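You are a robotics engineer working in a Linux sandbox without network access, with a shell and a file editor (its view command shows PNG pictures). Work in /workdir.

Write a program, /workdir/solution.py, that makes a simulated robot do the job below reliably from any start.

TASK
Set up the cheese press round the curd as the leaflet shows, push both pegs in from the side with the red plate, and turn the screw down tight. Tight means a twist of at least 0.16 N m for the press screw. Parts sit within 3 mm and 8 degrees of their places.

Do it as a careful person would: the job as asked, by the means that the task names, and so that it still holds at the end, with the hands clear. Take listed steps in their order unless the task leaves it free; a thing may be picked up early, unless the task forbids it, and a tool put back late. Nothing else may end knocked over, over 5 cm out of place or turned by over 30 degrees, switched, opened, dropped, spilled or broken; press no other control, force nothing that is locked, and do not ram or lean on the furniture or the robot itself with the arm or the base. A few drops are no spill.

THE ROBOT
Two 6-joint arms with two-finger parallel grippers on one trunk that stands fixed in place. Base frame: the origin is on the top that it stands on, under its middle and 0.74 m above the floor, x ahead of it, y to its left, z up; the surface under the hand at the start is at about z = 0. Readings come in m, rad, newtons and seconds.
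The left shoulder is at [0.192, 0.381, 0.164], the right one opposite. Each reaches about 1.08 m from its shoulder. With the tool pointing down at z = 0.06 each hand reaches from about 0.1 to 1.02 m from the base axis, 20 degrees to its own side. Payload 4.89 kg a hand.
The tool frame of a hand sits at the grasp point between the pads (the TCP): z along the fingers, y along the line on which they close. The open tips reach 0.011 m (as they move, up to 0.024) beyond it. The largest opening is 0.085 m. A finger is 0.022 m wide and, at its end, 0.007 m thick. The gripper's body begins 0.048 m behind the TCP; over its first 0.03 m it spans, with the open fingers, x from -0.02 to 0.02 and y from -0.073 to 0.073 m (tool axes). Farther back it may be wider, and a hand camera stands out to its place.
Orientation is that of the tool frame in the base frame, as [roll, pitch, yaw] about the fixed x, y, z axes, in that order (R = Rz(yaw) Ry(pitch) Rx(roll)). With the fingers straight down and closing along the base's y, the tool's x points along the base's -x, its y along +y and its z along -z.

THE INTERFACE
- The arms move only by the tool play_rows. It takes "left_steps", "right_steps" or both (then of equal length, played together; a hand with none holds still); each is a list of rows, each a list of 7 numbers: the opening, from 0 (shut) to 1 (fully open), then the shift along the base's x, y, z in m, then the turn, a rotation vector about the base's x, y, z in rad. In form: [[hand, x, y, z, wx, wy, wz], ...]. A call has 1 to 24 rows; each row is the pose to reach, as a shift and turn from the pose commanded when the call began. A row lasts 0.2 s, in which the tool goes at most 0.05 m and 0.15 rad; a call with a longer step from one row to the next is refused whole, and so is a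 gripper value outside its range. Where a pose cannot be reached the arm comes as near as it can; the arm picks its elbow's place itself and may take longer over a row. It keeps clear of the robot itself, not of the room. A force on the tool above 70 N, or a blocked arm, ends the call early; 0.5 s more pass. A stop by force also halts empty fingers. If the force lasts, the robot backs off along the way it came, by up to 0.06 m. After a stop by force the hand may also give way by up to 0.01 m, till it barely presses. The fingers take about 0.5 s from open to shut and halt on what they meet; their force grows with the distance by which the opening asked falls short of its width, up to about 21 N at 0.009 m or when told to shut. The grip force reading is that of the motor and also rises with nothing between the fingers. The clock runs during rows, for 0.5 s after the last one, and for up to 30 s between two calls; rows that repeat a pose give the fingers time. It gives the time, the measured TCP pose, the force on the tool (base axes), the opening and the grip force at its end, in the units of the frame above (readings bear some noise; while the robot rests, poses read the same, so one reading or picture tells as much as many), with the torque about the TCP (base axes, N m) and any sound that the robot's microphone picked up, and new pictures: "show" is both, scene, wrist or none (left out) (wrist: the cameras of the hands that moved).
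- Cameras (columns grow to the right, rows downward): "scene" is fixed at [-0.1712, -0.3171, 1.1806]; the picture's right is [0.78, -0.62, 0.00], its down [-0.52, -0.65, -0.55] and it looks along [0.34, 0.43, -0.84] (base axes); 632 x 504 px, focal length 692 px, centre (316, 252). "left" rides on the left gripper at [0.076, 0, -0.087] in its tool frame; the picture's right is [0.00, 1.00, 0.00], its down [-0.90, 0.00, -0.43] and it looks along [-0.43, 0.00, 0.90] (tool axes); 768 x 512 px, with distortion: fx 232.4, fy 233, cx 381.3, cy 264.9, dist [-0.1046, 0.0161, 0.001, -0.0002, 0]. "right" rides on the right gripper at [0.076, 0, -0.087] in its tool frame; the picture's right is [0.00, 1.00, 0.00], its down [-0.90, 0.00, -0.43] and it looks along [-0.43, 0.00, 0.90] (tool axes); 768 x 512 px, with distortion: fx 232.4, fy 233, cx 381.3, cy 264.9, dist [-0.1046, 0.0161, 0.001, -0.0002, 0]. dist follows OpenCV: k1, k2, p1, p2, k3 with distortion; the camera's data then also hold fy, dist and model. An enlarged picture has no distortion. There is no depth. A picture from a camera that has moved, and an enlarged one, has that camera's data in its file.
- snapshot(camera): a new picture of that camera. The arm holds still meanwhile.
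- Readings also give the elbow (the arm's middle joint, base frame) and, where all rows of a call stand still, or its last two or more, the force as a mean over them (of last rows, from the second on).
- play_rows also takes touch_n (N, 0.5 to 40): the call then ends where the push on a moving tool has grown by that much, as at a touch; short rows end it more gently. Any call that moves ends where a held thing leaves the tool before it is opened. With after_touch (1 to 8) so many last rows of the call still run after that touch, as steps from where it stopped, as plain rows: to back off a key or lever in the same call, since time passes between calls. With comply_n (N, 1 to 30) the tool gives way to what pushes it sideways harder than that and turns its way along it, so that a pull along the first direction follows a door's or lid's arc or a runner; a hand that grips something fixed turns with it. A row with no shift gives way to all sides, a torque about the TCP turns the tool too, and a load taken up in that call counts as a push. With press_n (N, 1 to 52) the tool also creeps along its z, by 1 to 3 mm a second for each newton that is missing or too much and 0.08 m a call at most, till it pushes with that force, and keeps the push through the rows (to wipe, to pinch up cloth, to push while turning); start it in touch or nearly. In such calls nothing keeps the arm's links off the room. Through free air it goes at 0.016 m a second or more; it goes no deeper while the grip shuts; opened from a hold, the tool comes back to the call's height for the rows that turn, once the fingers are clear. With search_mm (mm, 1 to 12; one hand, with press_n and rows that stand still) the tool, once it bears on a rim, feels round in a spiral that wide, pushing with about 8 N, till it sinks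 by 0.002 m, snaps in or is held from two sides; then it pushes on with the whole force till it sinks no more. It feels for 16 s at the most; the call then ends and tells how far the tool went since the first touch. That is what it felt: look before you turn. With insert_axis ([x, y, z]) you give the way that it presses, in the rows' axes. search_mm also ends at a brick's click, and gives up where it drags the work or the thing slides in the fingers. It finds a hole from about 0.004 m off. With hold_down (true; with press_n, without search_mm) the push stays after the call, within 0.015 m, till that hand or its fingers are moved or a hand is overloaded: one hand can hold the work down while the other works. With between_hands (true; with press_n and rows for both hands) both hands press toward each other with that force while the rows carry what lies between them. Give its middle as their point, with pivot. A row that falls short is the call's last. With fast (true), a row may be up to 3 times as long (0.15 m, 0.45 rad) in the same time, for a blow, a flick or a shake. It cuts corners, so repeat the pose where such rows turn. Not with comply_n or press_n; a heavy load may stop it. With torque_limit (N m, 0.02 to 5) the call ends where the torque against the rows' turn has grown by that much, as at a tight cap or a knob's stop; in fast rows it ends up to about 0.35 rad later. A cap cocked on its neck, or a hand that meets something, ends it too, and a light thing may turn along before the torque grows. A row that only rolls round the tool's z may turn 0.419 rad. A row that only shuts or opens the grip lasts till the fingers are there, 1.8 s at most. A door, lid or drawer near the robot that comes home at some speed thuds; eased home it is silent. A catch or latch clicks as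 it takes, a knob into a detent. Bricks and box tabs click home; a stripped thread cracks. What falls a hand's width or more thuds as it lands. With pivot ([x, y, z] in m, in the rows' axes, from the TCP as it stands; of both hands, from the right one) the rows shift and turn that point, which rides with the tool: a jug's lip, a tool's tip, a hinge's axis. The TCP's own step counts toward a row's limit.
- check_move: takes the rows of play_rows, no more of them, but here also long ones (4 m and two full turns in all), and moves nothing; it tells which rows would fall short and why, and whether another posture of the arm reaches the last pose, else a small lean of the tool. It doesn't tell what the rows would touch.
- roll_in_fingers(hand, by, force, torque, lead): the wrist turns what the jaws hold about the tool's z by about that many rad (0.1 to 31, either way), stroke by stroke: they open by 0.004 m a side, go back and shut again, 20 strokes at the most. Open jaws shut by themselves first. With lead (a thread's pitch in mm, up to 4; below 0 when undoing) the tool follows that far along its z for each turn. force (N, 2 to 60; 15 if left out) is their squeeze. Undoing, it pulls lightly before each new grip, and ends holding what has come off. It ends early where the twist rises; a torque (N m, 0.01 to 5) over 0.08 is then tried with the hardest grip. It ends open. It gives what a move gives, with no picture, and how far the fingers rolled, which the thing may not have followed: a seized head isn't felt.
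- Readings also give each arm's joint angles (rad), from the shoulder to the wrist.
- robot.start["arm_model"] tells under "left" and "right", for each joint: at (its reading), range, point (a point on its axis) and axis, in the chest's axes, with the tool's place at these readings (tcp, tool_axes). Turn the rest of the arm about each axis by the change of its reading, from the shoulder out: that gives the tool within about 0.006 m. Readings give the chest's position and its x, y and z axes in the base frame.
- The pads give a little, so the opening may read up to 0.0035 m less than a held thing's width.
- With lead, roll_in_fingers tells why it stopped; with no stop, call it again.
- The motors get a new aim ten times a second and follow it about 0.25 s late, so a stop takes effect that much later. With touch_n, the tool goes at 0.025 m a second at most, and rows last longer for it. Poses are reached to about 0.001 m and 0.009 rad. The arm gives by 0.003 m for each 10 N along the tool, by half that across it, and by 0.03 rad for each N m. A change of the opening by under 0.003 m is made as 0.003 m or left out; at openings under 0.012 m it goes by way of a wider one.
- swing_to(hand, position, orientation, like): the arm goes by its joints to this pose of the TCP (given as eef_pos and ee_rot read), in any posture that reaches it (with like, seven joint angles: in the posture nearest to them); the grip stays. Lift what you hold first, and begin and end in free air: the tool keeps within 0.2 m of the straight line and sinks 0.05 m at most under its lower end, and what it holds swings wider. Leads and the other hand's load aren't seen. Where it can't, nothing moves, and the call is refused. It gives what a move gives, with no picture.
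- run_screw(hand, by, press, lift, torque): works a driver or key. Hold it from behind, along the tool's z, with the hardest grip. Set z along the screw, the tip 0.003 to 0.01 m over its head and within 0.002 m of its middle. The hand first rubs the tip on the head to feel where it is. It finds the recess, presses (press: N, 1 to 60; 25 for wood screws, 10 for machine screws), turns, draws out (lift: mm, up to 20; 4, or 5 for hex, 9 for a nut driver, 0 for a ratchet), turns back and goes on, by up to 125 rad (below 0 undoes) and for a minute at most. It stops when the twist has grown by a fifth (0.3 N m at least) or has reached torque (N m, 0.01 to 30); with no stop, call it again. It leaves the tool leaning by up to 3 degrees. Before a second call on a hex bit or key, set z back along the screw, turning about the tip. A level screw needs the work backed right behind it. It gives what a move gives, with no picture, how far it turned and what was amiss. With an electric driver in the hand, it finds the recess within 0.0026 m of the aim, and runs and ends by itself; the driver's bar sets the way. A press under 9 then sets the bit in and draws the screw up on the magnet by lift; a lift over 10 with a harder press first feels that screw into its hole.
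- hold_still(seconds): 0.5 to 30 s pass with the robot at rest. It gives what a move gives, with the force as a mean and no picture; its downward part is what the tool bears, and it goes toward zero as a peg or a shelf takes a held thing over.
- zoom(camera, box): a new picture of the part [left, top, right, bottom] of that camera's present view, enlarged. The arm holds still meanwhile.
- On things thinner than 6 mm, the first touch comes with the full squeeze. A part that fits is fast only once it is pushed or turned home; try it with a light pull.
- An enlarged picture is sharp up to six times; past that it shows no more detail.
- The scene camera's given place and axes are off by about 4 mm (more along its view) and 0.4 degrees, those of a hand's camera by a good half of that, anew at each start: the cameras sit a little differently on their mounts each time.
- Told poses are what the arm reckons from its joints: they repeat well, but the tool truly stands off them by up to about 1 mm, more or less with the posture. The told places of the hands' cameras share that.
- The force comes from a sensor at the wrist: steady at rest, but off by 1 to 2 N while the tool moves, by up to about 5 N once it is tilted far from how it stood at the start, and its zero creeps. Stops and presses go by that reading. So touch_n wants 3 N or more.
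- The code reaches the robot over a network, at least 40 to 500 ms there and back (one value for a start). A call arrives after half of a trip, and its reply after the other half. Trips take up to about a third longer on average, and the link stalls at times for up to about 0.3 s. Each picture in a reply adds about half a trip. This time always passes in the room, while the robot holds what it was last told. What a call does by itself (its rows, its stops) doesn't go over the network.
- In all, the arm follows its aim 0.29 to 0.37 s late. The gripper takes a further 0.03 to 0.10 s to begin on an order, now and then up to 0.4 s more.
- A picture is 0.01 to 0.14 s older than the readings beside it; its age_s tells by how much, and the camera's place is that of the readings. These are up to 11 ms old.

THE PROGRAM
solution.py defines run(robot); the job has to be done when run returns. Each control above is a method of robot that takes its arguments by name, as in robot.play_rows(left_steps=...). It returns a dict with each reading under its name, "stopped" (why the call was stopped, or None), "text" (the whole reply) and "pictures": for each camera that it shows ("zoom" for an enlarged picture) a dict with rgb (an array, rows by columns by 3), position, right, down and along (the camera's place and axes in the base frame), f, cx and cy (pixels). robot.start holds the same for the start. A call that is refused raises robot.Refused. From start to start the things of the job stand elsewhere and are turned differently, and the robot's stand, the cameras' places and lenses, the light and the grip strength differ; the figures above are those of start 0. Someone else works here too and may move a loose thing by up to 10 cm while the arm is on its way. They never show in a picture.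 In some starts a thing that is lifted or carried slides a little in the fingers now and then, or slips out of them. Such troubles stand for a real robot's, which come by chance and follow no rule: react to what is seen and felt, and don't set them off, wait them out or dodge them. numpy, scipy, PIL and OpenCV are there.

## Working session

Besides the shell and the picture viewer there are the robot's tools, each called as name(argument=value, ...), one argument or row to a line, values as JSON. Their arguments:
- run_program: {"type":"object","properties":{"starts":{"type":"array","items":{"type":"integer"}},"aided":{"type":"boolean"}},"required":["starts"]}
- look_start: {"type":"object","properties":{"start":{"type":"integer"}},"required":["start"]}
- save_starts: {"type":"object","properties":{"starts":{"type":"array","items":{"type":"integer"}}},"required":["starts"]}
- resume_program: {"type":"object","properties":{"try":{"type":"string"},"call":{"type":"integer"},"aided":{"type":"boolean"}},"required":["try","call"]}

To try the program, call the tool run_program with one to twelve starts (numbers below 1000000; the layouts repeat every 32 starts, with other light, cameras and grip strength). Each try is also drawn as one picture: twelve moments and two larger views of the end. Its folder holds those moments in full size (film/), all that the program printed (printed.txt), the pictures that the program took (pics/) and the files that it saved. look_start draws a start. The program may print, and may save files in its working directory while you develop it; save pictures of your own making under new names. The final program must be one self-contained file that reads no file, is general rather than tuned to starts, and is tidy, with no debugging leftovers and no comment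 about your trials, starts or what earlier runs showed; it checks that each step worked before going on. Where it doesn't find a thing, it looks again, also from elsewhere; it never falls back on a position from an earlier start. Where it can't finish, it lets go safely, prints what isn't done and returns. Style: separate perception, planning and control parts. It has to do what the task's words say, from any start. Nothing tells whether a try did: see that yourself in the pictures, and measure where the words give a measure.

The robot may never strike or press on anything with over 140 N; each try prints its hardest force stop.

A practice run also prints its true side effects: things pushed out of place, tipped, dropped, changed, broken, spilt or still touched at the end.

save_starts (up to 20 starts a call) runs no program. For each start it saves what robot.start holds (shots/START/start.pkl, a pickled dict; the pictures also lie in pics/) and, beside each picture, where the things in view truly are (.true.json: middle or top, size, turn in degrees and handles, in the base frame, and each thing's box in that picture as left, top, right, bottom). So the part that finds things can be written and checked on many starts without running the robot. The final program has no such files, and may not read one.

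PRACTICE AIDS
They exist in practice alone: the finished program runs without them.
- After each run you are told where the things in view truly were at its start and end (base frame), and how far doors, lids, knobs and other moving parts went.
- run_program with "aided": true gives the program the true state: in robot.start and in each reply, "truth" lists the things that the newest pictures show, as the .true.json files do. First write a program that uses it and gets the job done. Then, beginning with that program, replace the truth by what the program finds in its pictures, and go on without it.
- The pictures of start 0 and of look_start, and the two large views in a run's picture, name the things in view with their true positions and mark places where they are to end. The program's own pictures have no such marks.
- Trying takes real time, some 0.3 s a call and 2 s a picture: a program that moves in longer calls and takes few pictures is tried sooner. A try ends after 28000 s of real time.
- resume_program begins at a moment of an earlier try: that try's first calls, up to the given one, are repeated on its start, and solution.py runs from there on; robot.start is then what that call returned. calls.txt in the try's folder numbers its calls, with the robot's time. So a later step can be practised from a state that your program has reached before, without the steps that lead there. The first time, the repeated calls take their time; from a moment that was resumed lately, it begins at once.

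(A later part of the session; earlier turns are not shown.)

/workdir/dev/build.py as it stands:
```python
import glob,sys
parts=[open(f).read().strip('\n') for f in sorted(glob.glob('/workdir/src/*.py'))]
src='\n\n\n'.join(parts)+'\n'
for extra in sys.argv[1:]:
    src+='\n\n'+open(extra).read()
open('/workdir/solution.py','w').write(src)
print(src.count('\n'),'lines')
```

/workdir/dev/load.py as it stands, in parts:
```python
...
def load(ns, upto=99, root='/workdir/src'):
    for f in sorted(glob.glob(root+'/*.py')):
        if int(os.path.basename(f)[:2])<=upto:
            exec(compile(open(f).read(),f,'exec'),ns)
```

run_program(
  starts=[0,2,4,8,14,18,24,27],
  aided=true,
)

```text
start 0: the program ran to its end; ended at 2865 s after 1066 calls; force stops 0; side effects: none; picture: runs/058_start0/film.png
truly, at the start (base frame, m): cheese press base middle [0.361, 0.31, 0.021], turned -93.0 degrees; press post middle [0.243, 0.046, 0.096], turned -158.0 degrees; locking peg middle [0.264, 0.142, 0.006], turned 11.0 degrees; press post middle [0.145, 0.092, 0.096], turned -155.0 degrees; locking peg middle [0.14, -0.036, 0.006], turned 98.0 degrees; whey dish middle [0.188, 0.529, 0.012], turned 19.0 degrees; drainer middle [0.226, 0.714, 0.009], turned 7.0 degrees; round curd middle [0.515, 0.611, 0.018], turned -93.0 degrees; mould hoop middle [0.42, 0.503, 0.026], turned 135.0 degrees; follower middle [0.118, 0.295, 0.017], turned 111.0 degrees; pressure block middle [0.095, 0.189, 0.013], turned -154.0 degrees; cross beam middle [0.249, 0.319, 0.015], turned -90.0 degrees; press screw middle [0.516, 0.08, 0.016], turned 165.0 degrees; post holder middle [0.445, 0.06, 0.017], turned -90.0 degrees; gingerbread man middle [0.46, -0.145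, 0.045], turned -90.0 degrees; yellow lollipop middle [0.355, -0.157, 0.037], turned -90.0 degrees
truly, at the end (base frame, m): cheese press base middle [0.365, 0.31, 0.026], turned -94.0 degrees; press post middle [0.367, 0.222, 0.112], turned 86.0 degrees; locking peg middle [0.372, 0.221, 0.187], turned -93.0 degrees; press post middle [0.38, 0.397, 0.112], turned -94.0 degrees; locking peg middle [0.28, 0.403, 0.008], turned 58.0 degrees; whey dish middle [0.368, 0.31, 0.054], turned -60.0 degrees; drainer middle [0.368, 0.31, 0.055], turned -72.0 degrees; round curd middle [0.37, 0.31, 0.068], turned -127.0 degrees; mould hoop middle [0.371, 0.31, 0.076], turned 101.0 degrees; follower middle [0.375, 0.31, 0.103], turned 137.0 degrees; pressure block middle [0.377, 0.31, 0.12], turned -173.0 degrees; cross beam middle [0.38, 0.309, 0.174], turned 86.0 degrees; press screw middle [0.516, 0.08, 0.016], turned 165.0 degrees; curd saucer middle [0.41, 0.635, 0.004], turned -90.0 degrees; garden board middle [0.38, -0.515, 0.011], turned -90.0 degrees; leaflet middle [0.618, -0.515, 0.133], turned -90.0 degrees
truly, parts that move: hall door handle turns from 0 (shut) to 40 (open) degrees: -0 at the start, -0 to -0 on the way, -0 at the end
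trouble: the beam had to be pushed out of a corner
trouble: the peg has to be taken another way
trouble: the peg had to be pushed out of a corner
trouble: the peg has to be taken another way
trouble: the peg is not where it was seen
trouble: the peg had to be pushed out of a corner
trouble: the peg has to be taken another way
trouble: the peg has to be taken another way
trouble: the peg had to be pushed out of a corner
trouble: the peg has to be taken another way
trouble: the peg is not where it was seen
trouble: the peg had to be pushed out of a corner
trouble: the peg has to be taken another way
trouble: the peg is not where it was seen
trouble: the right arm found no free route
trouble: the peg had to be pushed out of a corner
giving up: the block was not found
not done: the block is not fitted; the peg is not fitted; the peg is not fitted; the screw is not fitted; the screw is not tight

start 2: the program ran to its end; ended at 815 s after 310 calls; force stops 0; side effects: cp curd is still touched; picture: runs/058_start2/film.png
truly, at the start (base frame, m): cheese press base middle [0.349, 0.012, 0.021], turned 91.0 degrees; press post middle [0.181, -0.185, 0.096], turned 175.0 degrees; locking peg middle [0.316, -0.348, 0.006], turned -2.0 degrees; press post middle [0.592, -0.237, 0.096], turned 13.0 degrees; locking peg middle [0.252, -0.197, 0.006], turned 58.0 degrees; whey dish middle [0.144, 0.274, 0.012], turned 128.0 degrees; drainer middle [0.318, 0.472, 0.009], turned -74.0 degrees; round curd middle [0.273, 0.362, 0.018], turned 87.0 degrees; mould hoop middle [0.432, 0.228, 0.026], turned 36.0 degrees; follower middle [0.355, -0.174, 0.017], turned -59.0 degrees; pressure block middle [0.247, -0.261, 0.013], turned 96.0 degrees; cross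 beam middle [0.181, 0.024, 0.015], turned -100.0 degrees; press screw middle [0.406, -0.338, 0.016], turned -146.0 degrees; leaflet middle [0.61, 0.028, 0.133], turned -89.0 degrees; gingerbread man middle [0.46, -0.445, 0.045], turned -90.0 degrees; post holder middle [0.445, -0.24, 0.017], turned -90.0 degrees
truly, at the end (base frame, m): cheese press base middle [0.349, 0.012, 0.021], turned 91.0 degrees; press post middle [0.181, -0.185, 0.096], turned 175.0 degrees; locking peg middle [0.316, -0.348, 0.006], turned -2.0 degrees; press post middle [0.592, -0.237, 0.096], turned 13.0 degrees; locking peg middle [0.252, -0.197, 0.006], turned 58.0 degrees; whey dish middle [0.349, 0.012, 0.048], turned 128.0 degrees; drainer middle [0.349, 0.012, 0.049], turned -163.0 degrees; round curd middle [0.405, 0.71, 0.326], turned -114.0 degrees; mould hoop middle [0.432, 0.228, 0.026], turned 36.0 degrees; follower middle [0.355, -0.174, 0.017], turned -59.0 degrees; pressure block middle [0.247, -0.261, 0.013], turned 96.0 degrees; cross beam middle [0.181, 0.024, 0.015], turned -100.0 degrees; press screw middle [0.406, -0.338, 0.016], turned -146.0 degrees; door gable middle [0.475, -0.575, 0.059], turned -90.0 degrees; side wall middle [0.375, -0.575, 0.038], turned -90.0 degrees; garden board middle [0.38, -0.815, 0.011], turned -90.0 degrees
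trouble: the curd slipped out of the left hand
trouble: the curd slipped out of the left hand
trouble: the curd slipped out of the left hand
giving up: the curd was not found
not done: the curd is not fitted; the hoop is not fitted; the follower is not fitted; the block is not fitted; the post is not fitted; the post is not fitted; the beam is not fitted; the peg is not fitted; the peg is not fitted; the screw is not fitted; the screw is not tight

start 4: the program ran to its end; ended at 1740 s after 705 calls; force stops 1, the hardest at 70 N; side effects: none; picture: runs/058_start4/film.png
truly, at the start (base frame, m): cheese press base middle [0.352, 0.019, 0.021], turned -98.0 degrees; press post middle [0.104, -0.24, 0.014], turned -154.0 degrees; press post middle [0.592, -0.245, 0.096], turned 164.0 degrees; locking peg middle [0.562, -0.31, 0.006], turned -15.0 degrees; whey dish middle [0.093, 0.2, 0.012], turned 116.0 degrees; drainer middle [0.255, 0.383, 0.009], turned 35.0 degrees; round curd middle [0.245, 0.264, 0.018], turned 140.0 degrees; mould hoop middle [0.113, -0.032, 0.026], turned 129.0 degrees; follower middle [0.291, -0.169, 0.017], turned 112.0 degrees; pressure block middle [0.267, -0.253, 0.013], turned 43.0 degrees; cross beam middle [0.23, 0.015, 0.015], turned -90.0 degrees; press screw middle [0.355, -0.372, 0.016], turned -162.0 degrees; leaflet middle [0.599, 0.082, 0.133], turned -84.0 degrees; post holder middle [0.445, -0.24, 0.017], turned -90.0 degrees; gingerbread man middle [0.46, -0.445, 0.045], turned -90.0 degrees; yellow lollipop middle [0.355, -0.457, 0.037], turned -90.0 degrees
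truly, at the end (base frame, m): cheese press base middle [0.352, 0.019, 0.021], turned -98.0 degrees; press post middle [0.365, 0.106, 0.107], turned 82.0 degrees; locking peg middle [0.361, 0.107, 0.182], turned 81.0 degrees; press post middle [0.339, -0.068, 0.107], turned -98.0 degrees; locking peg middle [0.336, -0.067, 0.182], turned 82.0 degrees; whey dish middle [0.351, 0.019, 0.048], turned 138.0 degrees; drainer middle [0.352, 0.019, 0.049], turned -123.0 degrees; mould hoop middle [0.352, 0.019, 0.071], turned 52.0 degrees; follower middle [0.352, 0.018, 0.097], turned 134.0 degrees; pressure block middle [0.352, 0.018, 0.115], turned 66.0 degrees; cross beam middle [0.352, 0.019, 0.169], turned -98.0 degrees; press screw middle [0.352, 0.019, 0.183], turned -158.0 degrees; door gable middle [0.475, -0.575, 0.059], turned -90.0 degrees; side wall middle [0.375, -0.575, 0.038], turned -90.0 degrees; leaflet middle [0.618, -0.815, 0.133], turned -90.0 degrees; garden board middle [0.38, -0.815, 0.011], turned -90.0 degrees
trouble: the hoop had to be pushed out of a corner
trouble: the fingers did not shut on the peg as they should
trouble: the fingers did not shut on the peg as they should
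trouble: the peg is not where it was seen
trouble: the peg had to be pushed out of a corner
the press is set up, pegged and tight

start 8: the program ran to its end; ended at 1751 s after 749 calls; force stops 0; side effects: none; picture: runs/058_start8/film.png
truly, at the start (base frame, m): cheese press base middle [0.345, -0.071, 0.021], turned -88.0 degrees; press post middle [0.328, -0.471, 0.096], turned 142.0 degrees; locking peg middle [0.215, -0.218, 0.006], turned 2.0 degrees; press post middle [0.397, -0.468, 0.096], turned 11.0 degrees; locking peg middle [0.351, -0.393, 0.006], turned -64.0 degrees; whey dish middle [0.256, 0.198, 0.012], turned 44.0 degrees; drainer middle [0.122, -0.066, 0.009], turned 84.0 degrees; round curd middle [0.564, 0.254, 0.018], turned 53.0 degrees; mould hoop middle [0.312, 0.376, 0.026], turned -74.0 degrees; follower middle [0.133, -0.181, 0.017], turned -95.0 degrees; pressure block middle [0.231, -0.295, 0.013], turned 77.0 degrees; cross beam middle [0.236, -0.013, 0.015], turned -90.0 degrees; press screw middle [0.582, -0.382, 0.016], turned 144.0 degrees; leaflet middle [0.599, -0.078, 0.133], turned -89.0 degrees; gingerbread man middle [0.46, -0.545, 0.045], turned -90.0 degrees; yellow lollipop middle [0.355, -0.557, 0.037], turned -90.0 degrees
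truly, at the end (base frame, m): cheese press base middle [0.345, -0.071, 0.021], turned -88.0 degrees; press post middle [0.348, -0.159, 0.107], turned -89.0 degrees; locking peg middle [0.344, -0.158, 0.182], turned -88.0 degrees; press post middle [0.343, 0.017, 0.107], turned 92.0 degrees; locking peg middle [0.339, 0.018, 0.182], turned -88.0 degrees; whey dish middle [0.346, -0.07, 0.048], turned 17.0 degrees; drainer middle [0.345, -0.07, 0.049], turned 56.0 degrees; round curd middle [0.345, -0.071, 0.063], turned 9.0 degrees; mould hoop middle [0.345, -0.071, 0.071], turned -151.0 degrees; follower middle [0.345, -0.071, 0.097], turned -108.0 degrees; pressure block middle [0.345, -0.071, 0.115], turned -104.0 degrees; cross beam middle [0.345, -0.07, 0.169], turned 92.0 degrees; press screw middle [0.345, -0.07, 0.183], turned 77.0 degrees; door gable middle [0.475, -0.675, 0.059], turned -90.0 degrees; side wall middle [0.375, -0.675, 0.038], turned -90.0 degrees; yellow lollipop middle [0.355, -0.557, 0.037], turned -90.0 degrees
truly, parts that move: hall door turns from 0 (shut) to 100 (open) degrees: 69 at the start, 69 to 69 on the way, 69 at the end
trouble: the block is not where it was seen
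trouble: the peg had to be pushed out of a corner
trouble: the peg had to be pushed out of a corner
trouble: the screw would not go into its place
the press is set up, pegged and tight

start 14: the program ran to its end; ended at 2799 s after 1025 calls; force stops 0; side effects: none; picture: runs/058_start14/film.png
truly, at the start (base frame, m): cheese press base middle [0.337, 0.225, 0.021], turned -87.0 degrees; press post middle [0.466, 0.157, 0.096], turned 36.0 degrees; locking peg middle [0.34, -0.135, 0.006], turned 83.0 degrees; press post middle [0.365, 0.045, 0.096], turned -63.0 degrees; locking peg middle [0.553, -0.17, 0.006], turned -63.0 degrees; whey dish middle [0.248, 0.421, 0.012], turned -89.0 degrees; drainer middle [0.276, 0.573, 0.009], turned 68.0 degrees; round curd middle [0.55, 0.586, 0.018], turned -52.0 degrees; mould hoop middle [0.448, 0.413, 0.026], turned 99.0 degrees; follower middle [0.268, 0.041, 0.017], turned 97.0 degrees; pressure block middle [0.126, 0.028, 0.013], turned 142.0 degrees; cross beam middle [0.123, 0.174, 0.015], turned 44.0 degrees; press screw middle [0.293, -0.038, 0.016], turned -82.0 degrees; post holder middle [0.445, -0.04, 0.017], turned -90.0 degrees; leaflet middle [0.615, 0.283, 0.133], turned -89.0 degrees; curd saucer middle [0.41, 0.535, 0.004], turned -90.0 degrees
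truly, at the end (base frame, m): cheese press base middle [0.337, 0.225, 0.021], turned -87.0 degrees; press post middle [0.341, 0.137, 0.107], turned 93.0 degrees; locking peg middle [0.338, 0.137, 0.182], turned -87.0 degrees; press post middle [0.333, 0.313, 0.107], turned 92.0 degrees; locking peg middle [0.301, 0.286, 0.043], turned -66.0 degrees; whey dish middle [0.338, 0.225, 0.048], turned 36.0 degrees; drainer middle [0.337, 0.225, 0.049], turned -5.0 degrees; round curd middle [0.337, 0.225, 0.063], turned -94.0 degrees; mould hoop middle [0.337, 0.225, 0.071], turned 67.0 degrees; follower middle [0.337, 0.225, 0.097], turned 129.0 degrees; pressure block middle [0.337, 0.225, 0.115], turned -171.0 degrees; cross beam middle [0.337, 0.225, 0.164], turned 93.0 degrees; press screw middle [0.293, -0.038, 0.016], turned -82.0 degrees; garden board middle [0.38, -0.615, 0.011], turned -90.0 degrees; leaflet middle [0.618, -0.615, 0.133], turned -90.0 degrees; curd saucer middle [0.41, 0.535, 0.004], turned -90.0 degrees
trouble: the dish slipped out of the left hand
trouble: the beam slipped out of the left hand
trouble: the peg has to be taken another way
trouble: no way was found to take the peg where it lay
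trouble: the peg has to be taken another way
trouble: no way was found to take the peg where it lay
trouble: the peg has to be taken another way
trouble: no way was found to take the peg where it lay
trouble: the peg has to be taken another way
trouble: no way was found to take the peg where it lay
trouble: the peg has to be taken another way
trouble: the peg is not where it was seen
trouble: the peg has to be taken another way
trouble: no way was found to take the peg where it lay
trouble: the peg has to be taken another way
trouble: no way was found to take the peg where it lay
trouble: the peg has to be taken another way
trouble: the peg is not where it was seen
trouble: the peg has to be taken another way
trouble: the peg has to be taken another way
giving up: the peg has to be taken another way
not done: the peg is not fitted; the screw is not fitted; the screw is not tight

start 18: the program ran to its end; ended at 1567 s after 672 calls; force stops 0; side effects: none; picture: runs/058_start18/film.png
truly, at the start (base frame, m): cheese press base middle [0.343, 0.121, 0.021], turned -93.0 degrees; press post middle [0.451, 0.229, 0.096], turned 53.0 degrees; locking peg middle [0.145, -0.235, 0.006], turned 32.0 degrees; press post middle [0.341, -0.043, 0.096], turned -154.0 degrees; locking peg middle [0.152, -0.335, 0.006], turned -88.0 degrees; whey dish middle [0.25, 0.318, 0.012], turned -93.0 degrees; drainer middle [0.277, 0.473, 0.009], turned -88.0 degrees; round curd middle [0.344, 0.603, 0.018], turned -58.0 degrees; mould hoop middle [0.37, 0.309, 0.026], turned -84.0 degrees; follower middle [0.132, 0.127, 0.017], turned 59.0 degrees; pressure block middle [0.312, -0.108, 0.013], turned -93.0 degrees; cross beam middle [0.224, 0.092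, 0.015], turned -87.0 degrees; press screw middle [0.458, 0.025, 0.016], turned -179.0 degrees; leaflet middle [0.623, 0.168, 0.133], turned -89.0 degrees; post holder middle [0.445, -0.14, 0.017], turned -90.0 degrees; curd saucer middle [0.41, 0.435, 0.004], turned -90.0 degrees
truly, at the end (base frame, m): cheese press base middle [0.341, 0.121, 0.021], turned -92.0 degrees; press post middle [0.345, 0.209, 0.107], turned -92.0 degrees; locking peg middle [0.334, 0.033, 0.182], turned -92.0 degrees; press post middle [0.338, 0.033, 0.107], turned -92.0 degrees; locking peg middle [0.341, 0.209, 0.182], turned -95.0 degrees; whey dish middle [0.342, 0.121, 0.048], turned -67.0 degrees; drainer middle [0.343, 0.12, 0.049], turned -166.0 degrees; round curd middle [0.342, 0.121, 0.063], turned -142.0 degrees; mould hoop middle [0.342, 0.121, 0.071], turned -80.0 degrees; follower middle [0.342, 0.121, 0.097], turned 86.0 degrees; pressure block middle [0.342, 0.121, 0.115], turned -58.0 degrees; cross beam middle [0.341, 0.121, 0.169], turned -92.0 degrees; press screw middle [0.341, 0.121, 0.183], turned -152.0 degrees; garden board middle [0.38, -0.715, 0.011], turned -90.0 degrees; leaflet middle [0.618, -0.715, 0.133], turned -90.0 degrees; sugar stick middle [0.224, -0.715, 0.015], turned 0.0 degrees
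trouble: the curd slipped out of the left hand
trouble: the base is not where it was seen
trouble: the peg slipped out of the right hand
trouble: the left arm found no free route
the press is set up, pegged and tight

start 24: the program ran to its end; ended at 1466 s after 664 calls; force stops 0; side effects: none; picture: runs/058_start24/film.png
truly, at the start (base frame, m): cheese press base middle [0.374, 0.198, 0.021], turned -95.0 degrees; press post middle [0.356, -0.15, 0.096], turned -36.0 degrees; locking peg middle [0.322, -0.065, 0.006], turned -128.0 degrees; press post middle [0.342, 0.034, 0.096], turned -131.0 degrees; locking peg middle [0.118, -0.128, 0.006], turned -9.0 degrees; whey dish middle [0.255, 0.408, 0.012], turned 79.0 degrees; drainer middle [0.306, 0.696, 0.009], turned 164.0 degrees; round curd middle [0.56, 0.535, 0.018], turned 60.0 degrees; mould hoop middle [0.498, 0.42, 0.026], turned 102.0 degrees; follower middle [0.186, -0.016, 0.017], turned 162.0 degrees; pressure block middle [0.1, 0.283, 0.013], turned 120.0 degrees; cross beam middle [0.23, 0.173, 0.015], turned -82.0 degrees; press screw middle [0.546, -0.172, 0.016], turned 106.0 degrees; curd saucer middle [0.41, 0.535, 0.004], turned -90.0 degrees; post holder middle [0.445, -0.04, 0.017], turned -90.0 degrees; leaflet middle [0.601, 0.128, 0.133], turned -92.0 degrees
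truly, at the end (base frame, m): cheese press base middle [0.374, 0.198, 0.021], turned -95.0 degrees; press post middle [0.382, 0.286, 0.107], turned 85.0 degrees; locking peg middle [0.361, 0.111, 0.182], turned -96.0 degrees; press post middle [0.365, 0.11, 0.107], turned -96.0 degrees; locking peg middle [0.378, 0.286, 0.182], turned -96.0 degrees; whey dish middle [0.374, 0.198, 0.048], turned 43.0 degrees; drainer middle [0.374, 0.198, 0.049], turned 83.0 degrees; round curd middle [0.373, 0.198, 0.063], turned 11.0 degrees; mould hoop middle [0.374, 0.198, 0.071], turned 62.0 degrees; follower middle [0.374, 0.197, 0.097], turned -158.0 degrees; pressure block middle [0.374, 0.197, 0.115], turned 80.0 degrees; cross beam middle [0.373, 0.198, 0.169], turned -96.0 degrees; press screw middle [0.373, 0.198, 0.183], turned 130.0 degrees; garden board middle [0.38, -0.615, 0.011], turned -90.0 degrees; leaflet middle [0.618, -0.615, 0.133], turned -90.0 degrees; curd saucer middle [0.41, 0.535, 0.004], turned -90.0 degrees
truly, parts that move: hall door handle turns from 0 (shut) to 40 (open) degrees: -0 at the start, -0 to -0 on the way, -0 at the end
trouble: no way was found to take the block where it lay
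trouble: the block had to be pushed out of a corner
trouble: the block had to be pushed out of a corner
trouble: the block slipped out of the left hand
trouble: the peg had to be pushed out of a corner
the press is set up, pegged and tight

start 27: the program ran to its end; ended at 1561 s after 625 calls; force stops 0; side effects: none; picture: runs/058_start27/film.png
truly, at the start (base frame, m): cheese press base middle [0.337, 0.319, 0.021], turned -91.0 degrees; press post middle [0.53, -0.059, 0.096], turned -80.0 degrees; locking peg middle [0.351, 0.131, 0.006], turned -127.0 degrees; press post middle [0.43, -0.015, 0.096], turned -114.0 degrees; locking peg middle [0.328, 0.022, 0.006], turned 97.0 degrees; whey dish middle [0.209, 0.592, 0.012], turned -95.0 degrees; drainer middle [0.162, 0.751, 0.009], turned -61.0 degrees; round curd middle [0.534, 0.702, 0.018], turned -170.0 degrees; mould hoop middle [0.406, 0.507, 0.026], turned 54.0 degrees; follower middle [0.244, 0.119, 0.017], turned 62.0 degrees; pressure block middle [0.143, 0.067, 0.013], turned 84.0 degrees; cross beam middle [0.203, 0.301, 0.015], turned -96.0 degrees; press screw middle [0.415, 0.084, 0.044], turned -93.0 degrees; post holder middle [0.457, 0.111, 0.017], turned -90.0 degrees; gingerbread man middle [0.46, -0.145, 0.045], turned -90.0 degrees; yellow lollipop middle [0.355, -0.157, 0.037], turned -90.0 degrees
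truly, at the end (base frame, m): cheese press base middle [0.338, 0.319, 0.021], turned -91.0 degrees; press post middle [0.339, 0.408, 0.107], turned -91.0 degrees; locking peg middle [0.336, 0.408, 0.182], turned 89.0 degrees; press post middle [0.336, 0.232, 0.107], turned -91.0 degrees; locking peg middle [0.333, 0.232, 0.182], turned -91.0 degrees; whey dish middle [0.338, 0.319, 0.048], turned -172.0 degrees; drainer middle [0.338, 0.319, 0.049], turned -152.0 degrees; round curd middle [0.338, 0.32, 0.063], turned 158.0 degrees; mould hoop middle [0.338, 0.319, 0.071], turned 48.0 degrees; follower middle [0.338, 0.319, 0.097], turned 135.0 degrees; pressure block middle [0.338, 0.319, 0.115], turned 143.0 degrees; cross beam middle [0.338, 0.32, 0.169], turned 89.0 degrees; press screw middle [0.338, 0.32, 0.183], turned -61.0 degrees; curd saucer middle [0.41, 0.635, 0.004], turned -90.0 degrees; garden board middle [0.38, -0.515, 0.011], turned -90.0 degrees; leaflet middle [0.618, -0.515, 0.133], turned -90.0 degrees
trouble: the hoop does not seem to sit right
trouble: the follower is not where it was seen
trouble: the beam had to be pushed out of a corner
the press is set up, pegged and tight
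```

```bash
cd /workdir; python dev/build.py > /dev/null; cp /tmp/final_v2.py solution.py; grep -v "held\|wind" runs/058_start2/log.txt | cut -c1-210 | sed -n '/== drainer/,$p' | tail -n +10 | head -70
```

```text
[113 271s c112]     go touch 4 -> True off[0.4 0.1 7. ] F[ 0.  -0.4  1. ] gap 75.6
[113 271s c112]   pushed drainer [-0.   0.4  2.4]
[117 276s c112]     refit drainer 0.95 v1 d[0.1 0.  0. ] r5 e[ 0.7 -0.3 -0.4]
[117 276s c112]   seat drainer True [0.  0.6 6.1]
[120 288s c117]     refit curd 0.87 v1 d[0.1 1.2 0.3] r2 e[ 0.3  0.6 -0.4]
[122 290s c118]     refit curd 0.79 v1 d[ 0.1 -0.1 -0. ] r1 e[ 0.4  0.4 -0.4]
[124 294s c118]     go touch 5 -> False off[ 0.2  0.1 -0.3] F[-0.9 -0.8 -0.1] gap 73.7
[126 297s c118]     grip gap 52.1 f1.7
[130 307s c118] TROUBLE the curd slipped out of the left hand
[130 307s c119] -- look_again [0.337 0.209 0.056]
[143 342s c144]     relocate_press True
[143 342s c147]     refit saucer 0.66 v4 d[-0.5  0.6  0.6] r4 
[143 342s c148] |     found | curd 0.93 [0.34 0.27]
[143 342s c148]   lies curd [257.9   4.7  27.4] axis [0.47 0.88 0.01]
[143 342s c169] == curd curd left cost 7.58 g3.00 w56/74 tilt 45 side None at [0.339 0.27  0.027] park -1.0
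[147 380s c170]     refit curd 0.88 v1 d[-0.9  0.2 -0.3] r4 e[ 0.  -0.1 -0.1]
[149 382s c170]     refit curd 0.89 v1 d[ 0.1 -0.2  0.3] r1 e[ 0.2 -0.3  0.2]
[151 386s c170]     go touch 5 -> False off[-0.4 -0.3 -0.3] F[ 0.8  0.6 -0.9] gap 74.0
[154 390s c170]     grip gap 53.7 f0.1
[156 394s c170] TROUBLE the curd slipped out of the left hand
[156 394s c170] -- look_again [0.339 0.27  0.088]
[169 428s c193]     relocate_press True
[169 428s c196]     refit saucer 0.66 v4 d[-0.1  1.   0. ] r3 
[169 428s c197] |     found | curd 0.93 [0.31 0.29]
[169 428s c197]   lies curd [274.7  32.1  17.7] axis [ 0. -0.  1.]
[169 428s c203] == curd curd left cost 2.32 g0.00 w56/74 tilt 0 side 0 at [0.311 0.286 0.018] park -1.0
[172 462s c203]     refit curd 0.91 v1 d[ 0.  -0.8 -0.2] r1 e[ 0.4 -0.4 -0.5]
[174 464s c203]     refit curd 0.88 v1 d[ 0.1  0.2 -0.1] r0 e[ 0.5 -0.3 -0.5]
[176 468s c203]     go touch 5 -> False off[ 0.  -0.2 -0. ] F[0.  0.  0.5] gap 73.7
[178 471s c203]     grip gap 51.6 f0.4
[182 480s c203] TROUBLE the curd slipped out of the left hand
[182 480s c204] -- look_again [0.35  0.013 0.116]
[193 510s c240] -- search_table 
[251 646s c349]   STOP (off) curd [0.351, -0.005, 0.326] tilt 18 9000 mm
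[251 646s c349] -- search_table 
[280 712s c353]     refit base 0.84 v4 d[0. 0. 0.] r0 e[0.4 0.3 0.4]
[280 712s c380]     relocate_press True
[280 712s c382]     refit hoop 0.75 v4 d[ 0.4 -0.4 -0.5] r2 e[ 0.4 -0.5  0.4]
[280 712s c382]     refit follower 0.81 v4 d[-0.6 -0.2 -0.2] r2 e[ 0.3  0.1 -0.2]
[280 712s c383]     refit block 0.83 v4 d[-0.5 -0.   0.5] r1 e[ 0.5 -0.1 -0. ]
[280 712s c383]     refit post 0.85 v4 d[-0.2  0.   0.4] r10 e[0.7 0.3 0.4]
[280 712s c383]     refit post 0.89 v4 d[ 0.1 -0.2  0.9] r8 e[ 0.3 -0.6  0.4]
[280 712s c384]     refit beam 0.87 v4 d[-0.1 -0.1  0.4] r3 e[ 0.7 -0.9  0.8]
[280 712s c384]     refit peg 0.96 v4 d[-0.5  0.2  0.7] r1 e[ 0.7 -0.4  0.5]
[280 712s c384]     refit peg 0.93 v4 d[-0.4 -0.1  0. ] r3 e[-0.2  0.2  0.6]
[280 712s c385]     refit screw 0.80 v4 d[-0.4  0.1  0.4] r32 e[ 0.7 -0.2  0.3]
[280 712s c386]     refit leaflet 0.88 v4 d[-0.3 -0.2  0.4] r4 
[280 712s c386]     refit holder 0.84 v4 d[-0.5 -0.3 -0.4] r2 e[ 0.1 -0.3  0.1]
[280 712s c386]     refit rest 0.73 v4 d[-0.6 -0.3  0.1] r5 e[ 0.2 -0.3 -0.5]
[280 712s c386]     refit saucer 0.84 v4 d[-0.1 -0.1 -0.1] r2 
[280 712s c388] |     found
[280 712s c403] |     found
[280 712s c405] |     found
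[309 780s c425]     refit base 0.86 v4 d[-0.1  0.5 -0.6] r2 e[0.5 0.2 0. ]
[309 780s c428]     refit hoop 0.95 v4 d[0.3 0.1 0.1] r1 e[ 0.7 -0.4  0.5]
[309 780s c428]     refit follower 0.85 v4 d[0.3 0.1 0.2] r1 e[ 0.6  0.2 -0.1]
[309 780s c428]     refit block 0.83 v4 d[-0.   0.   0.1] r0 e[ 0.4 -0.1  0.1]
[309 780s c429]     refit post 0.87 v4 d[ 0.1 -0.2  0.1] r13 e[0.8 0.1 0.5]
[309 780s c429]     refit post 0.89 v4 d[ 0.  -0.  -0.1] r3 e[ 0.3 -0.6  0.4]
[309 780s c429]     refit beam 0.90 v4 d[-0.2 -0.1  0. ] r2 e[ 0.6 -0.9  0.8]
[309 780s c430]     refit peg 0.96 v4 d[-0.   0.  -0.1] r1 e[ 0.7 -0.4  0.4]
[309 780s c430]     refit peg 0.92 v4 d[ 0.5 -0.1 -0.7] r2 e[ 0.3  0.1 -0.1]
[309 780s c431]     refit screw 0.84 v4 d[ 0.3 -0.2 -0.1] r39 e[ 0.9 -0.4  0.2]
[309 780s c431]     refit leaflet 0.76 v4 d[ 0.4  0.2 -0.2] r4 
[309 780s c432]     refit holder 0.82 v4 d[0.2 0.2 0. ] r3 
[309 780s c432]     refit rest 0.74 v4 d[0.  0.1 0.1] r4 
[309 780s c432]     refit saucer 0.73 v4 d[-0.1 -0.2  0.2] r2 
[309 780s c436] |     found
[309 780s c455] |     found
[309 780s c458] |     found
```

View /workdir/runs/058_start2/film.png

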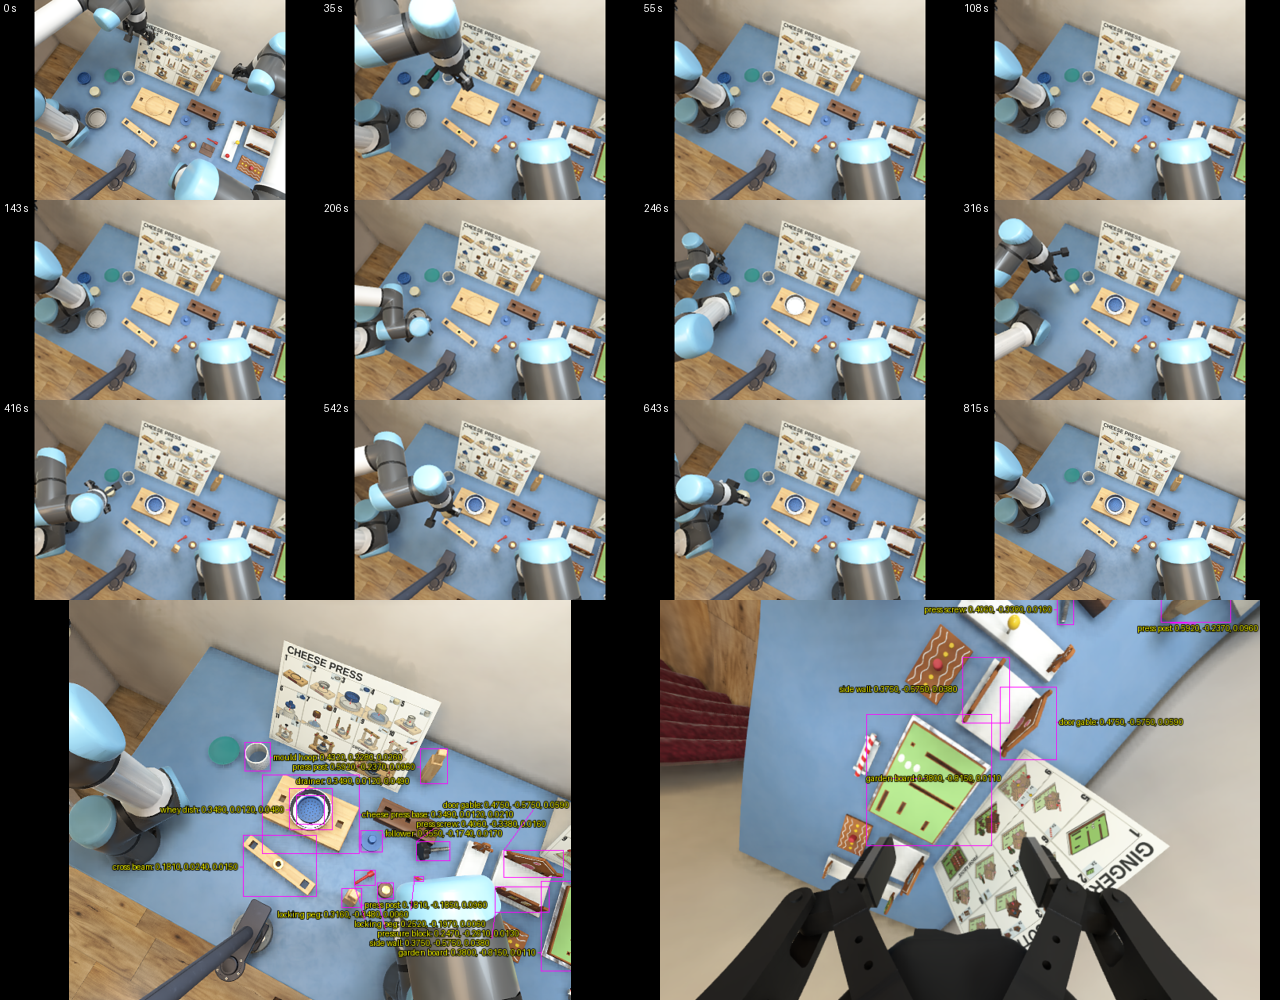

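```bash
cd /workdir; for f in runs/*/log.txt; do grep -H "grip gap 5[0-9]\.[0-9] f[0-9]\.\|grip gap 5[0-9]\.[0-9] f[12][0-9]\." $f | sed 's/runs\///; s/\/log.txt//; s/\[.*\] *grip gap//' ; done | awk '{printf "%s %s %s | ", $1,$2,$3; if (NR%6==0) print ""}'; echo
```

```text
024_start14: 50.8 f2.3 | 024_start14: 51.1 f2.0 | 024_start3: 52.1 f2.1 | 024_start3: 51.5 f2.1 | 024_start7: 51.5 f1.8 | 029_start0: 52.4 f1.5 | 
029_start0: 51.9 f1.6 | 029_start1: 51.7 f1.9 | 029_start3: 52.1 f1.8 | 029_start5: 52.0 f1.4 | 029_start5: 52.0 f1.4 | 029_start5: 52.0 f1.7 | 
029_start8: 52.0 f1.9 | 032_start0: 51.9 f1.8 | 032_start0: 50.8 f20.7 | 032_start0: 50.4 f20.9 | 032_start0: 50.4 f20.4 | 032_start0: 50.4 f20.8 | 
032_start0: 50.4 f20.4 | 032_start0: 50.4 f20.8 | 032_start0: 50.4 f20.1 | 032_start0: 50.4 f20.6 | 032_start0: 51.7 f20.4 | 032_start1: 51.7 f1.3 | 
032_start1: 50.2 f26.7 | 032_start14: 51.1 f1.9 | 032_start3: 51.2 f2.2 | 032_start5: 51.2 f1.4 | 032_start8: 51.2 f1.6 | 034_start5: 51.6 f1.0 | 
034_start5: 52.0 f27.9 | 034_start5: 52.0 f27.3 | 034_start5: 52.0 f27.8 | 034_start5: 52.0 f27.8 | 034_start5: 52.0 f27.5 | 034_start5: 52.0 f27.8 | 
034_start5: 52.0 f27.9 | 034_start5: 52.0 f27.9 | 034_start5: 52.0 f27.8 | 034_start5: 52.0 f27.6 | 034_start5: 52.0 f28.2 | 034_start5: 52.0 f27.3 | 
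034_start5: 52.0 f27.6 | 034_start5: 52.0 f28.3 | 034_start5: 52.0 f27.9 | 034_start5: 52.0 f27.5 | 034_start5: 52.0 f27.7 | 034_start5: 52.0 f27.6 | 
035_start10: 51.6 f2.0 | 035_start15: 51.5 f1.9 | 035_start15: 52.0 f2.0 | 035_start15: 52.0 f1.4 | 035_start15: 50.4 f23.6 | 035_start15: 50.4 f23.4 | 
035_start15: 50.4 f23.5 | 035_start15: 50.4 f24.3 | 035_start15: 50.4 f24.0 | 035_start15: 50.4 f23.8 | 035_start15: 50.7 f24.3 | 035_start15: 50.7 f23.0 | 
035_start17: 51.7 f2.0 | 035_start17: 50.0 f2.3 | 035_start17: 51.2 f2.0 | 035_start18: 51.1 f1.9 | 035_start2: 50.5 f21.9 | 035_start2: 50.5 f21.8 | 
035_start2: 50.5 f21.6 | 035_start2: 50.5 f21.4 | 035_start2: 50.5 f22.0 | 035_start2: 50.5 f21.5 | 035_start2: 50.5 f21.8 | 035_start2: 50.5 f22.5 | 
035_start2: 51.6 f22.4 | 035_start4: 51.5 f2.0 | 035_start6: 51.1 f2.5 | 035_start6: 51.6 f1.3 | 035_start9: 51.5 f1.9 | 036_start12: 51.3 f2.3 | 
036_start13: 51.2 f1.7 | 036_start16: 51.3 f2.6 | 036_start18: 51.1 f2.3 | 036_start19: 51.1 f2.8 | 036_start5: 51.6 f1.3 | 036_start5: 52.0 f27.8 | 
036_start5: 50.1 f27.8 | 036_start5: 50.1 f27.7 | 036_start5: 50.1 f27.8 | 036_start6: 51.1 f2.2 | 036_start8: 51.2 f3.0 | 038_start32: 51.6 f1.7 | 
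038_start32: 52.0 f22.5 | 038_start33: 51.5 f1.6 | 038_start33: 50.4 f24.8 | 038_start35: 51.2 f1.7 | 038_start39: 51.5 f1.6 | 038_start40: 51.2 f2.3 | 
038_start43: 51.2 f2.0 | 038_start46: 51.2 f2.0 | 038_start48: 51.3 f1.7 | 038_start48: 51.3 f0.8 | 039_start66: 51.3 f2.6 | 039_start67: 51.5 f1.7 | 
039_start67: 51.2 f0.1 | 039_start71: 51.3 f1.7 | 039_start75: 51.6 f2.1 | 039_start78: 51.1 f2.4 | 040_start100: 51.1 f2.3 | 040_start101: 50.4 f2.9 | 
040_start104: 51.1 f2.1 | 040_start104: 51.1 f0.0 | 040_start104: 51.8 f1.5 | 040_start107: 51.7 f2.4 | 040_start108: 51.4 f1.7 | 040_start96: 51.6 f2.1 | 
040_start96: 51.2 f0.0 | 040_start96: 50.8 f2.2 | 040_start97: 50.0 f3.5 | 040_start99: 51.6 f2.0 | 040_start99: 51.6 f2.6 | 040_start99: 52.0 f27.6 | 
041_start102: 51.1 f2.4 | 041_start102: 51.1 f0.1 | 041_start102: 50.4 f2.4 | 041_start105: 51.9 f2.3 | 041_start105: 50.4 f0.0 | 041_start105: 51.3 f2.7 | 
041_start106: 51.2 f1.8 | 041_start109: 51.6 f2.5 | 041_start109: 51.2 f0.0 | 041_start109: 51.2 f1.8 | 041_start111: 51.4 f2.4 | 041_start111: 50.8 f0.2 | 
041_start111: 51.4 f1.9 | 041_start111: 52.2 f2.0 | 041_start114: 51.4 f1.6 | 041_start114: 51.1 f0.0 | 041_start114: 52.2 f1.9 | 041_start114: 51.1 f1.2 | 
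041_start98: 51.7 f1.5 | 041_start98: 50.7 f0.1 | 041_start98: 51.7 f1.8 | 041_start98: 50.7 f25.5 | 041_start98: 50.7 f25.8 | 041_start98: 50.7 f25.8 | 
041_start98: 50.7 f26.0 | 041_start98: 50.7 f25.9 | 041_start98: 50.7 f26.2 | 041_start98: 50.3 f26.0 | 041_start98: 50.3 f26.1 | 041_start98: 51.7 f25.6 | 
041_start98: 51.3 f26.0 | 041_start98: 50.7 f26.0 | 041_start98: 50.3 f25.7 | 041_start98: 50.3 f25.5 | 052_start52: 50.8 f2.6 | 052_start53: 51.6 f2.3 | 
052_start53: 50.1 f3.7 | 052_start53: 51.2 f2.0 | 052_start54: 51.7 f1.8 | 052_start54: 50.4 f2.9 | 052_start54: 52.7 f1.0 | 052_start55: 51.6 f1.9 | 
052_start57: 51.5 f2.2 | 052_start57: 51.1 f1.4 | 052_start57: 50.3 f3.2 | 052_start99: 50.8 f2.2 | 052_start99: 51.6 f2.0 | 052_start99: 51.6 f1.6 | 
056_start201: 51.2 f2.0 | 056_start205: 51.7 f2.0 | 056_start205: 52.0 f20.9 | 058_start0: 51.7 f1.7 | 058_start14: 51.5 f1.5 | 058_start18: 51.1 f2.3 | 
058_start18: 50.8 f0.1 | 058_start18: 51.1 f2.4 | 058_start2: 52.1 f1.7 | 058_start2: 53.7 f0.1 | 058_start2: 51.6 f0.4 | 058_start24: 51.3 f1.8 | 
058_start27: 51.2 f2.0 | 058_start4: 51.5 f2.0 | 058_start8: 51.6 f1.9 | 
```

```bash
cd /workdir; sed -n '120,132p;150,158p;175,184p' runs/058_start2/calls.txt | cut -c1-220; python - <<'EOF'
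import pickle,numpy as np
f=open('/workdir/runs/058_start2/looks.pkl','rb')
while True:
    try: L=pickle.load(f)
    except EOFError: break
    if 120<L['n']<200:
        c=[t for t in L['truth'] if 'round curd' in t['name']]
        print(L['n'],L['arm'],L['state']['left_finger_gap'],L['state']['left_grasp_force'],np.round(L['state']['left_eef_pos'],3),c and (c[0]['centre'],c[0].get('tilt'),c[0].get('size')))
EOF
```

```text
120 287.9 s zoom
121 289.7 s play_rows
122 289.7 s zoom
123 291.1 s play_rows
124 293.8 s play_rows
125 295.5 s play_rows
126 296.9 s play_rows
127 298.6 s play_rows
128 300.2 s play_rows
129 300.3 s zoom
130 306.6 s play_rows
131 311.9 s play_rows
132 313.7 s play_rows
150 383.7 s play_rows
151 386.5 s play_rows
152 388.1 s play_rows
153 389.1 s play_rows
154 390.1 s play_rows
155 392.6 s play_rows
156 394.2 s play_rows
157 399.6 s play_rows
158 400.9 s play_rows
175 465.5 s play_rows
176 468.3 s play_rows
177 470.0 s play_rows
178 471.3 s play_rows
179 473.1 s play_rows
180 474.7 s play_rows
181 474.7 s zoom
182 480.5 s play_rows
183 484.1 s play_rows
184 484.2 s zoom
122 left 0.0737 0.1 [0.273 0.329 0.052] ([0.273, 0.362, 0.018], 0, [0.056, 0.056, 0.036])
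129 left 0.0521 1.9 [0.273 0.354 0.087] ([0.273, 0.363, 0.078], 0, [0.056, 0.056, 0.036])
133 left 0.0508 0.0 [0.365 0.359 0.305] ([0.338, 0.27, 0.027], 91, [0.056, 0.056, 0.036])
135 left 0.0508 0.1 [0.286 0.249 0.341] ([0.338, 0.27, 0.027], 91, [0.056, 0.056, 0.036])
139 left 0.0508 0.0 [0.199 0.142 0.305] ([0.338, 0.27, 0.027], 91, [0.056, 0.056, 0.036])
143 left 0.0508 0.0 [0.277 0.255 0.338] ([0.338, 0.27, 0.027], 91, [0.056, 0.056, 0.036])
147 left 0.074 0.1 [0.395 0.242 0.088] ([0.338, 0.27, 0.027], 91, [0.056, 0.056, 0.036])
149 left 0.074 0.0 [0.369 0.254 0.06 ] ([0.338, 0.27, 0.027], 91, [0.056, 0.056, 0.036])
159 left 0.0508 0.0 [0.342 0.423 0.338] ([0.311, 0.286, 0.018], 0, [0.056, 0.056, 0.036])
161 left 0.0508 0.0 [0.281 0.3   0.373] ([0.311, 0.286, 0.018], 0, [0.056, 0.056, 0.036])
165 left 0.0508 0.1 [0.213 0.182 0.337] ([0.311, 0.286, 0.018], 0, [0.056, 0.056, 0.036])
169 left 0.0508 0.1 [0.299 0.333 0.371] ([0.311, 0.286, 0.018], 0, [0.056, 0.056, 0.036])
172 left 0.0737 0.1 [0.311 0.286 0.11 ] ([0.311, 0.286, 0.018], 0, [0.056, 0.056, 0.036])
174 left 0.0737 0.0 [0.311 0.286 0.07 ] ([0.311, 0.286, 0.018], 0, [0.056, 0.056, 0.036])
181 left 0.0516 1.2 [0.311 0.285 0.094] ([0.311, 0.286, 0.078], 0, [0.056, 0.056, 0.036])
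184 left 0.0516 1.3 [0.421 0.148 0.35 ] ([0.416, 0.142, 0.335], 30, [0.056, 0.056, 0.036])
186 left 0.0516 0.9 [0.312 0.066 0.385] ([0.313, 0.065, 0.368], 7, [0.056, 0.056, 0.036])
190 left 0.0516 1.7 [ 0.199 -0.01   0.349] ([0.206, -0.006, 0.334], 29, [0.056, 0.056, 0.036])
193 left 0.0516 1.3 [0.318 0.164 0.348] ([0.322, 0.157, 0.333], 29, [0.056, 0.056, 0.036])
195 left 0.0516 0.8 [0.204 0.054 0.342] ([0.204, 0.054, 0.326], 1, [0.056, 0.056, 0.036])
197 left 0.0516 0.9 [0.417 0.072 0.342] ([0.416, 0.073, 0.325], 6, [0.056, 0.056, 0.036])
199 left 0.0516 1.0 [0.574 0.207 0.342] ([0.572, 0.207, 0.325], 9, [0.056, 0.056, 0.036])
```

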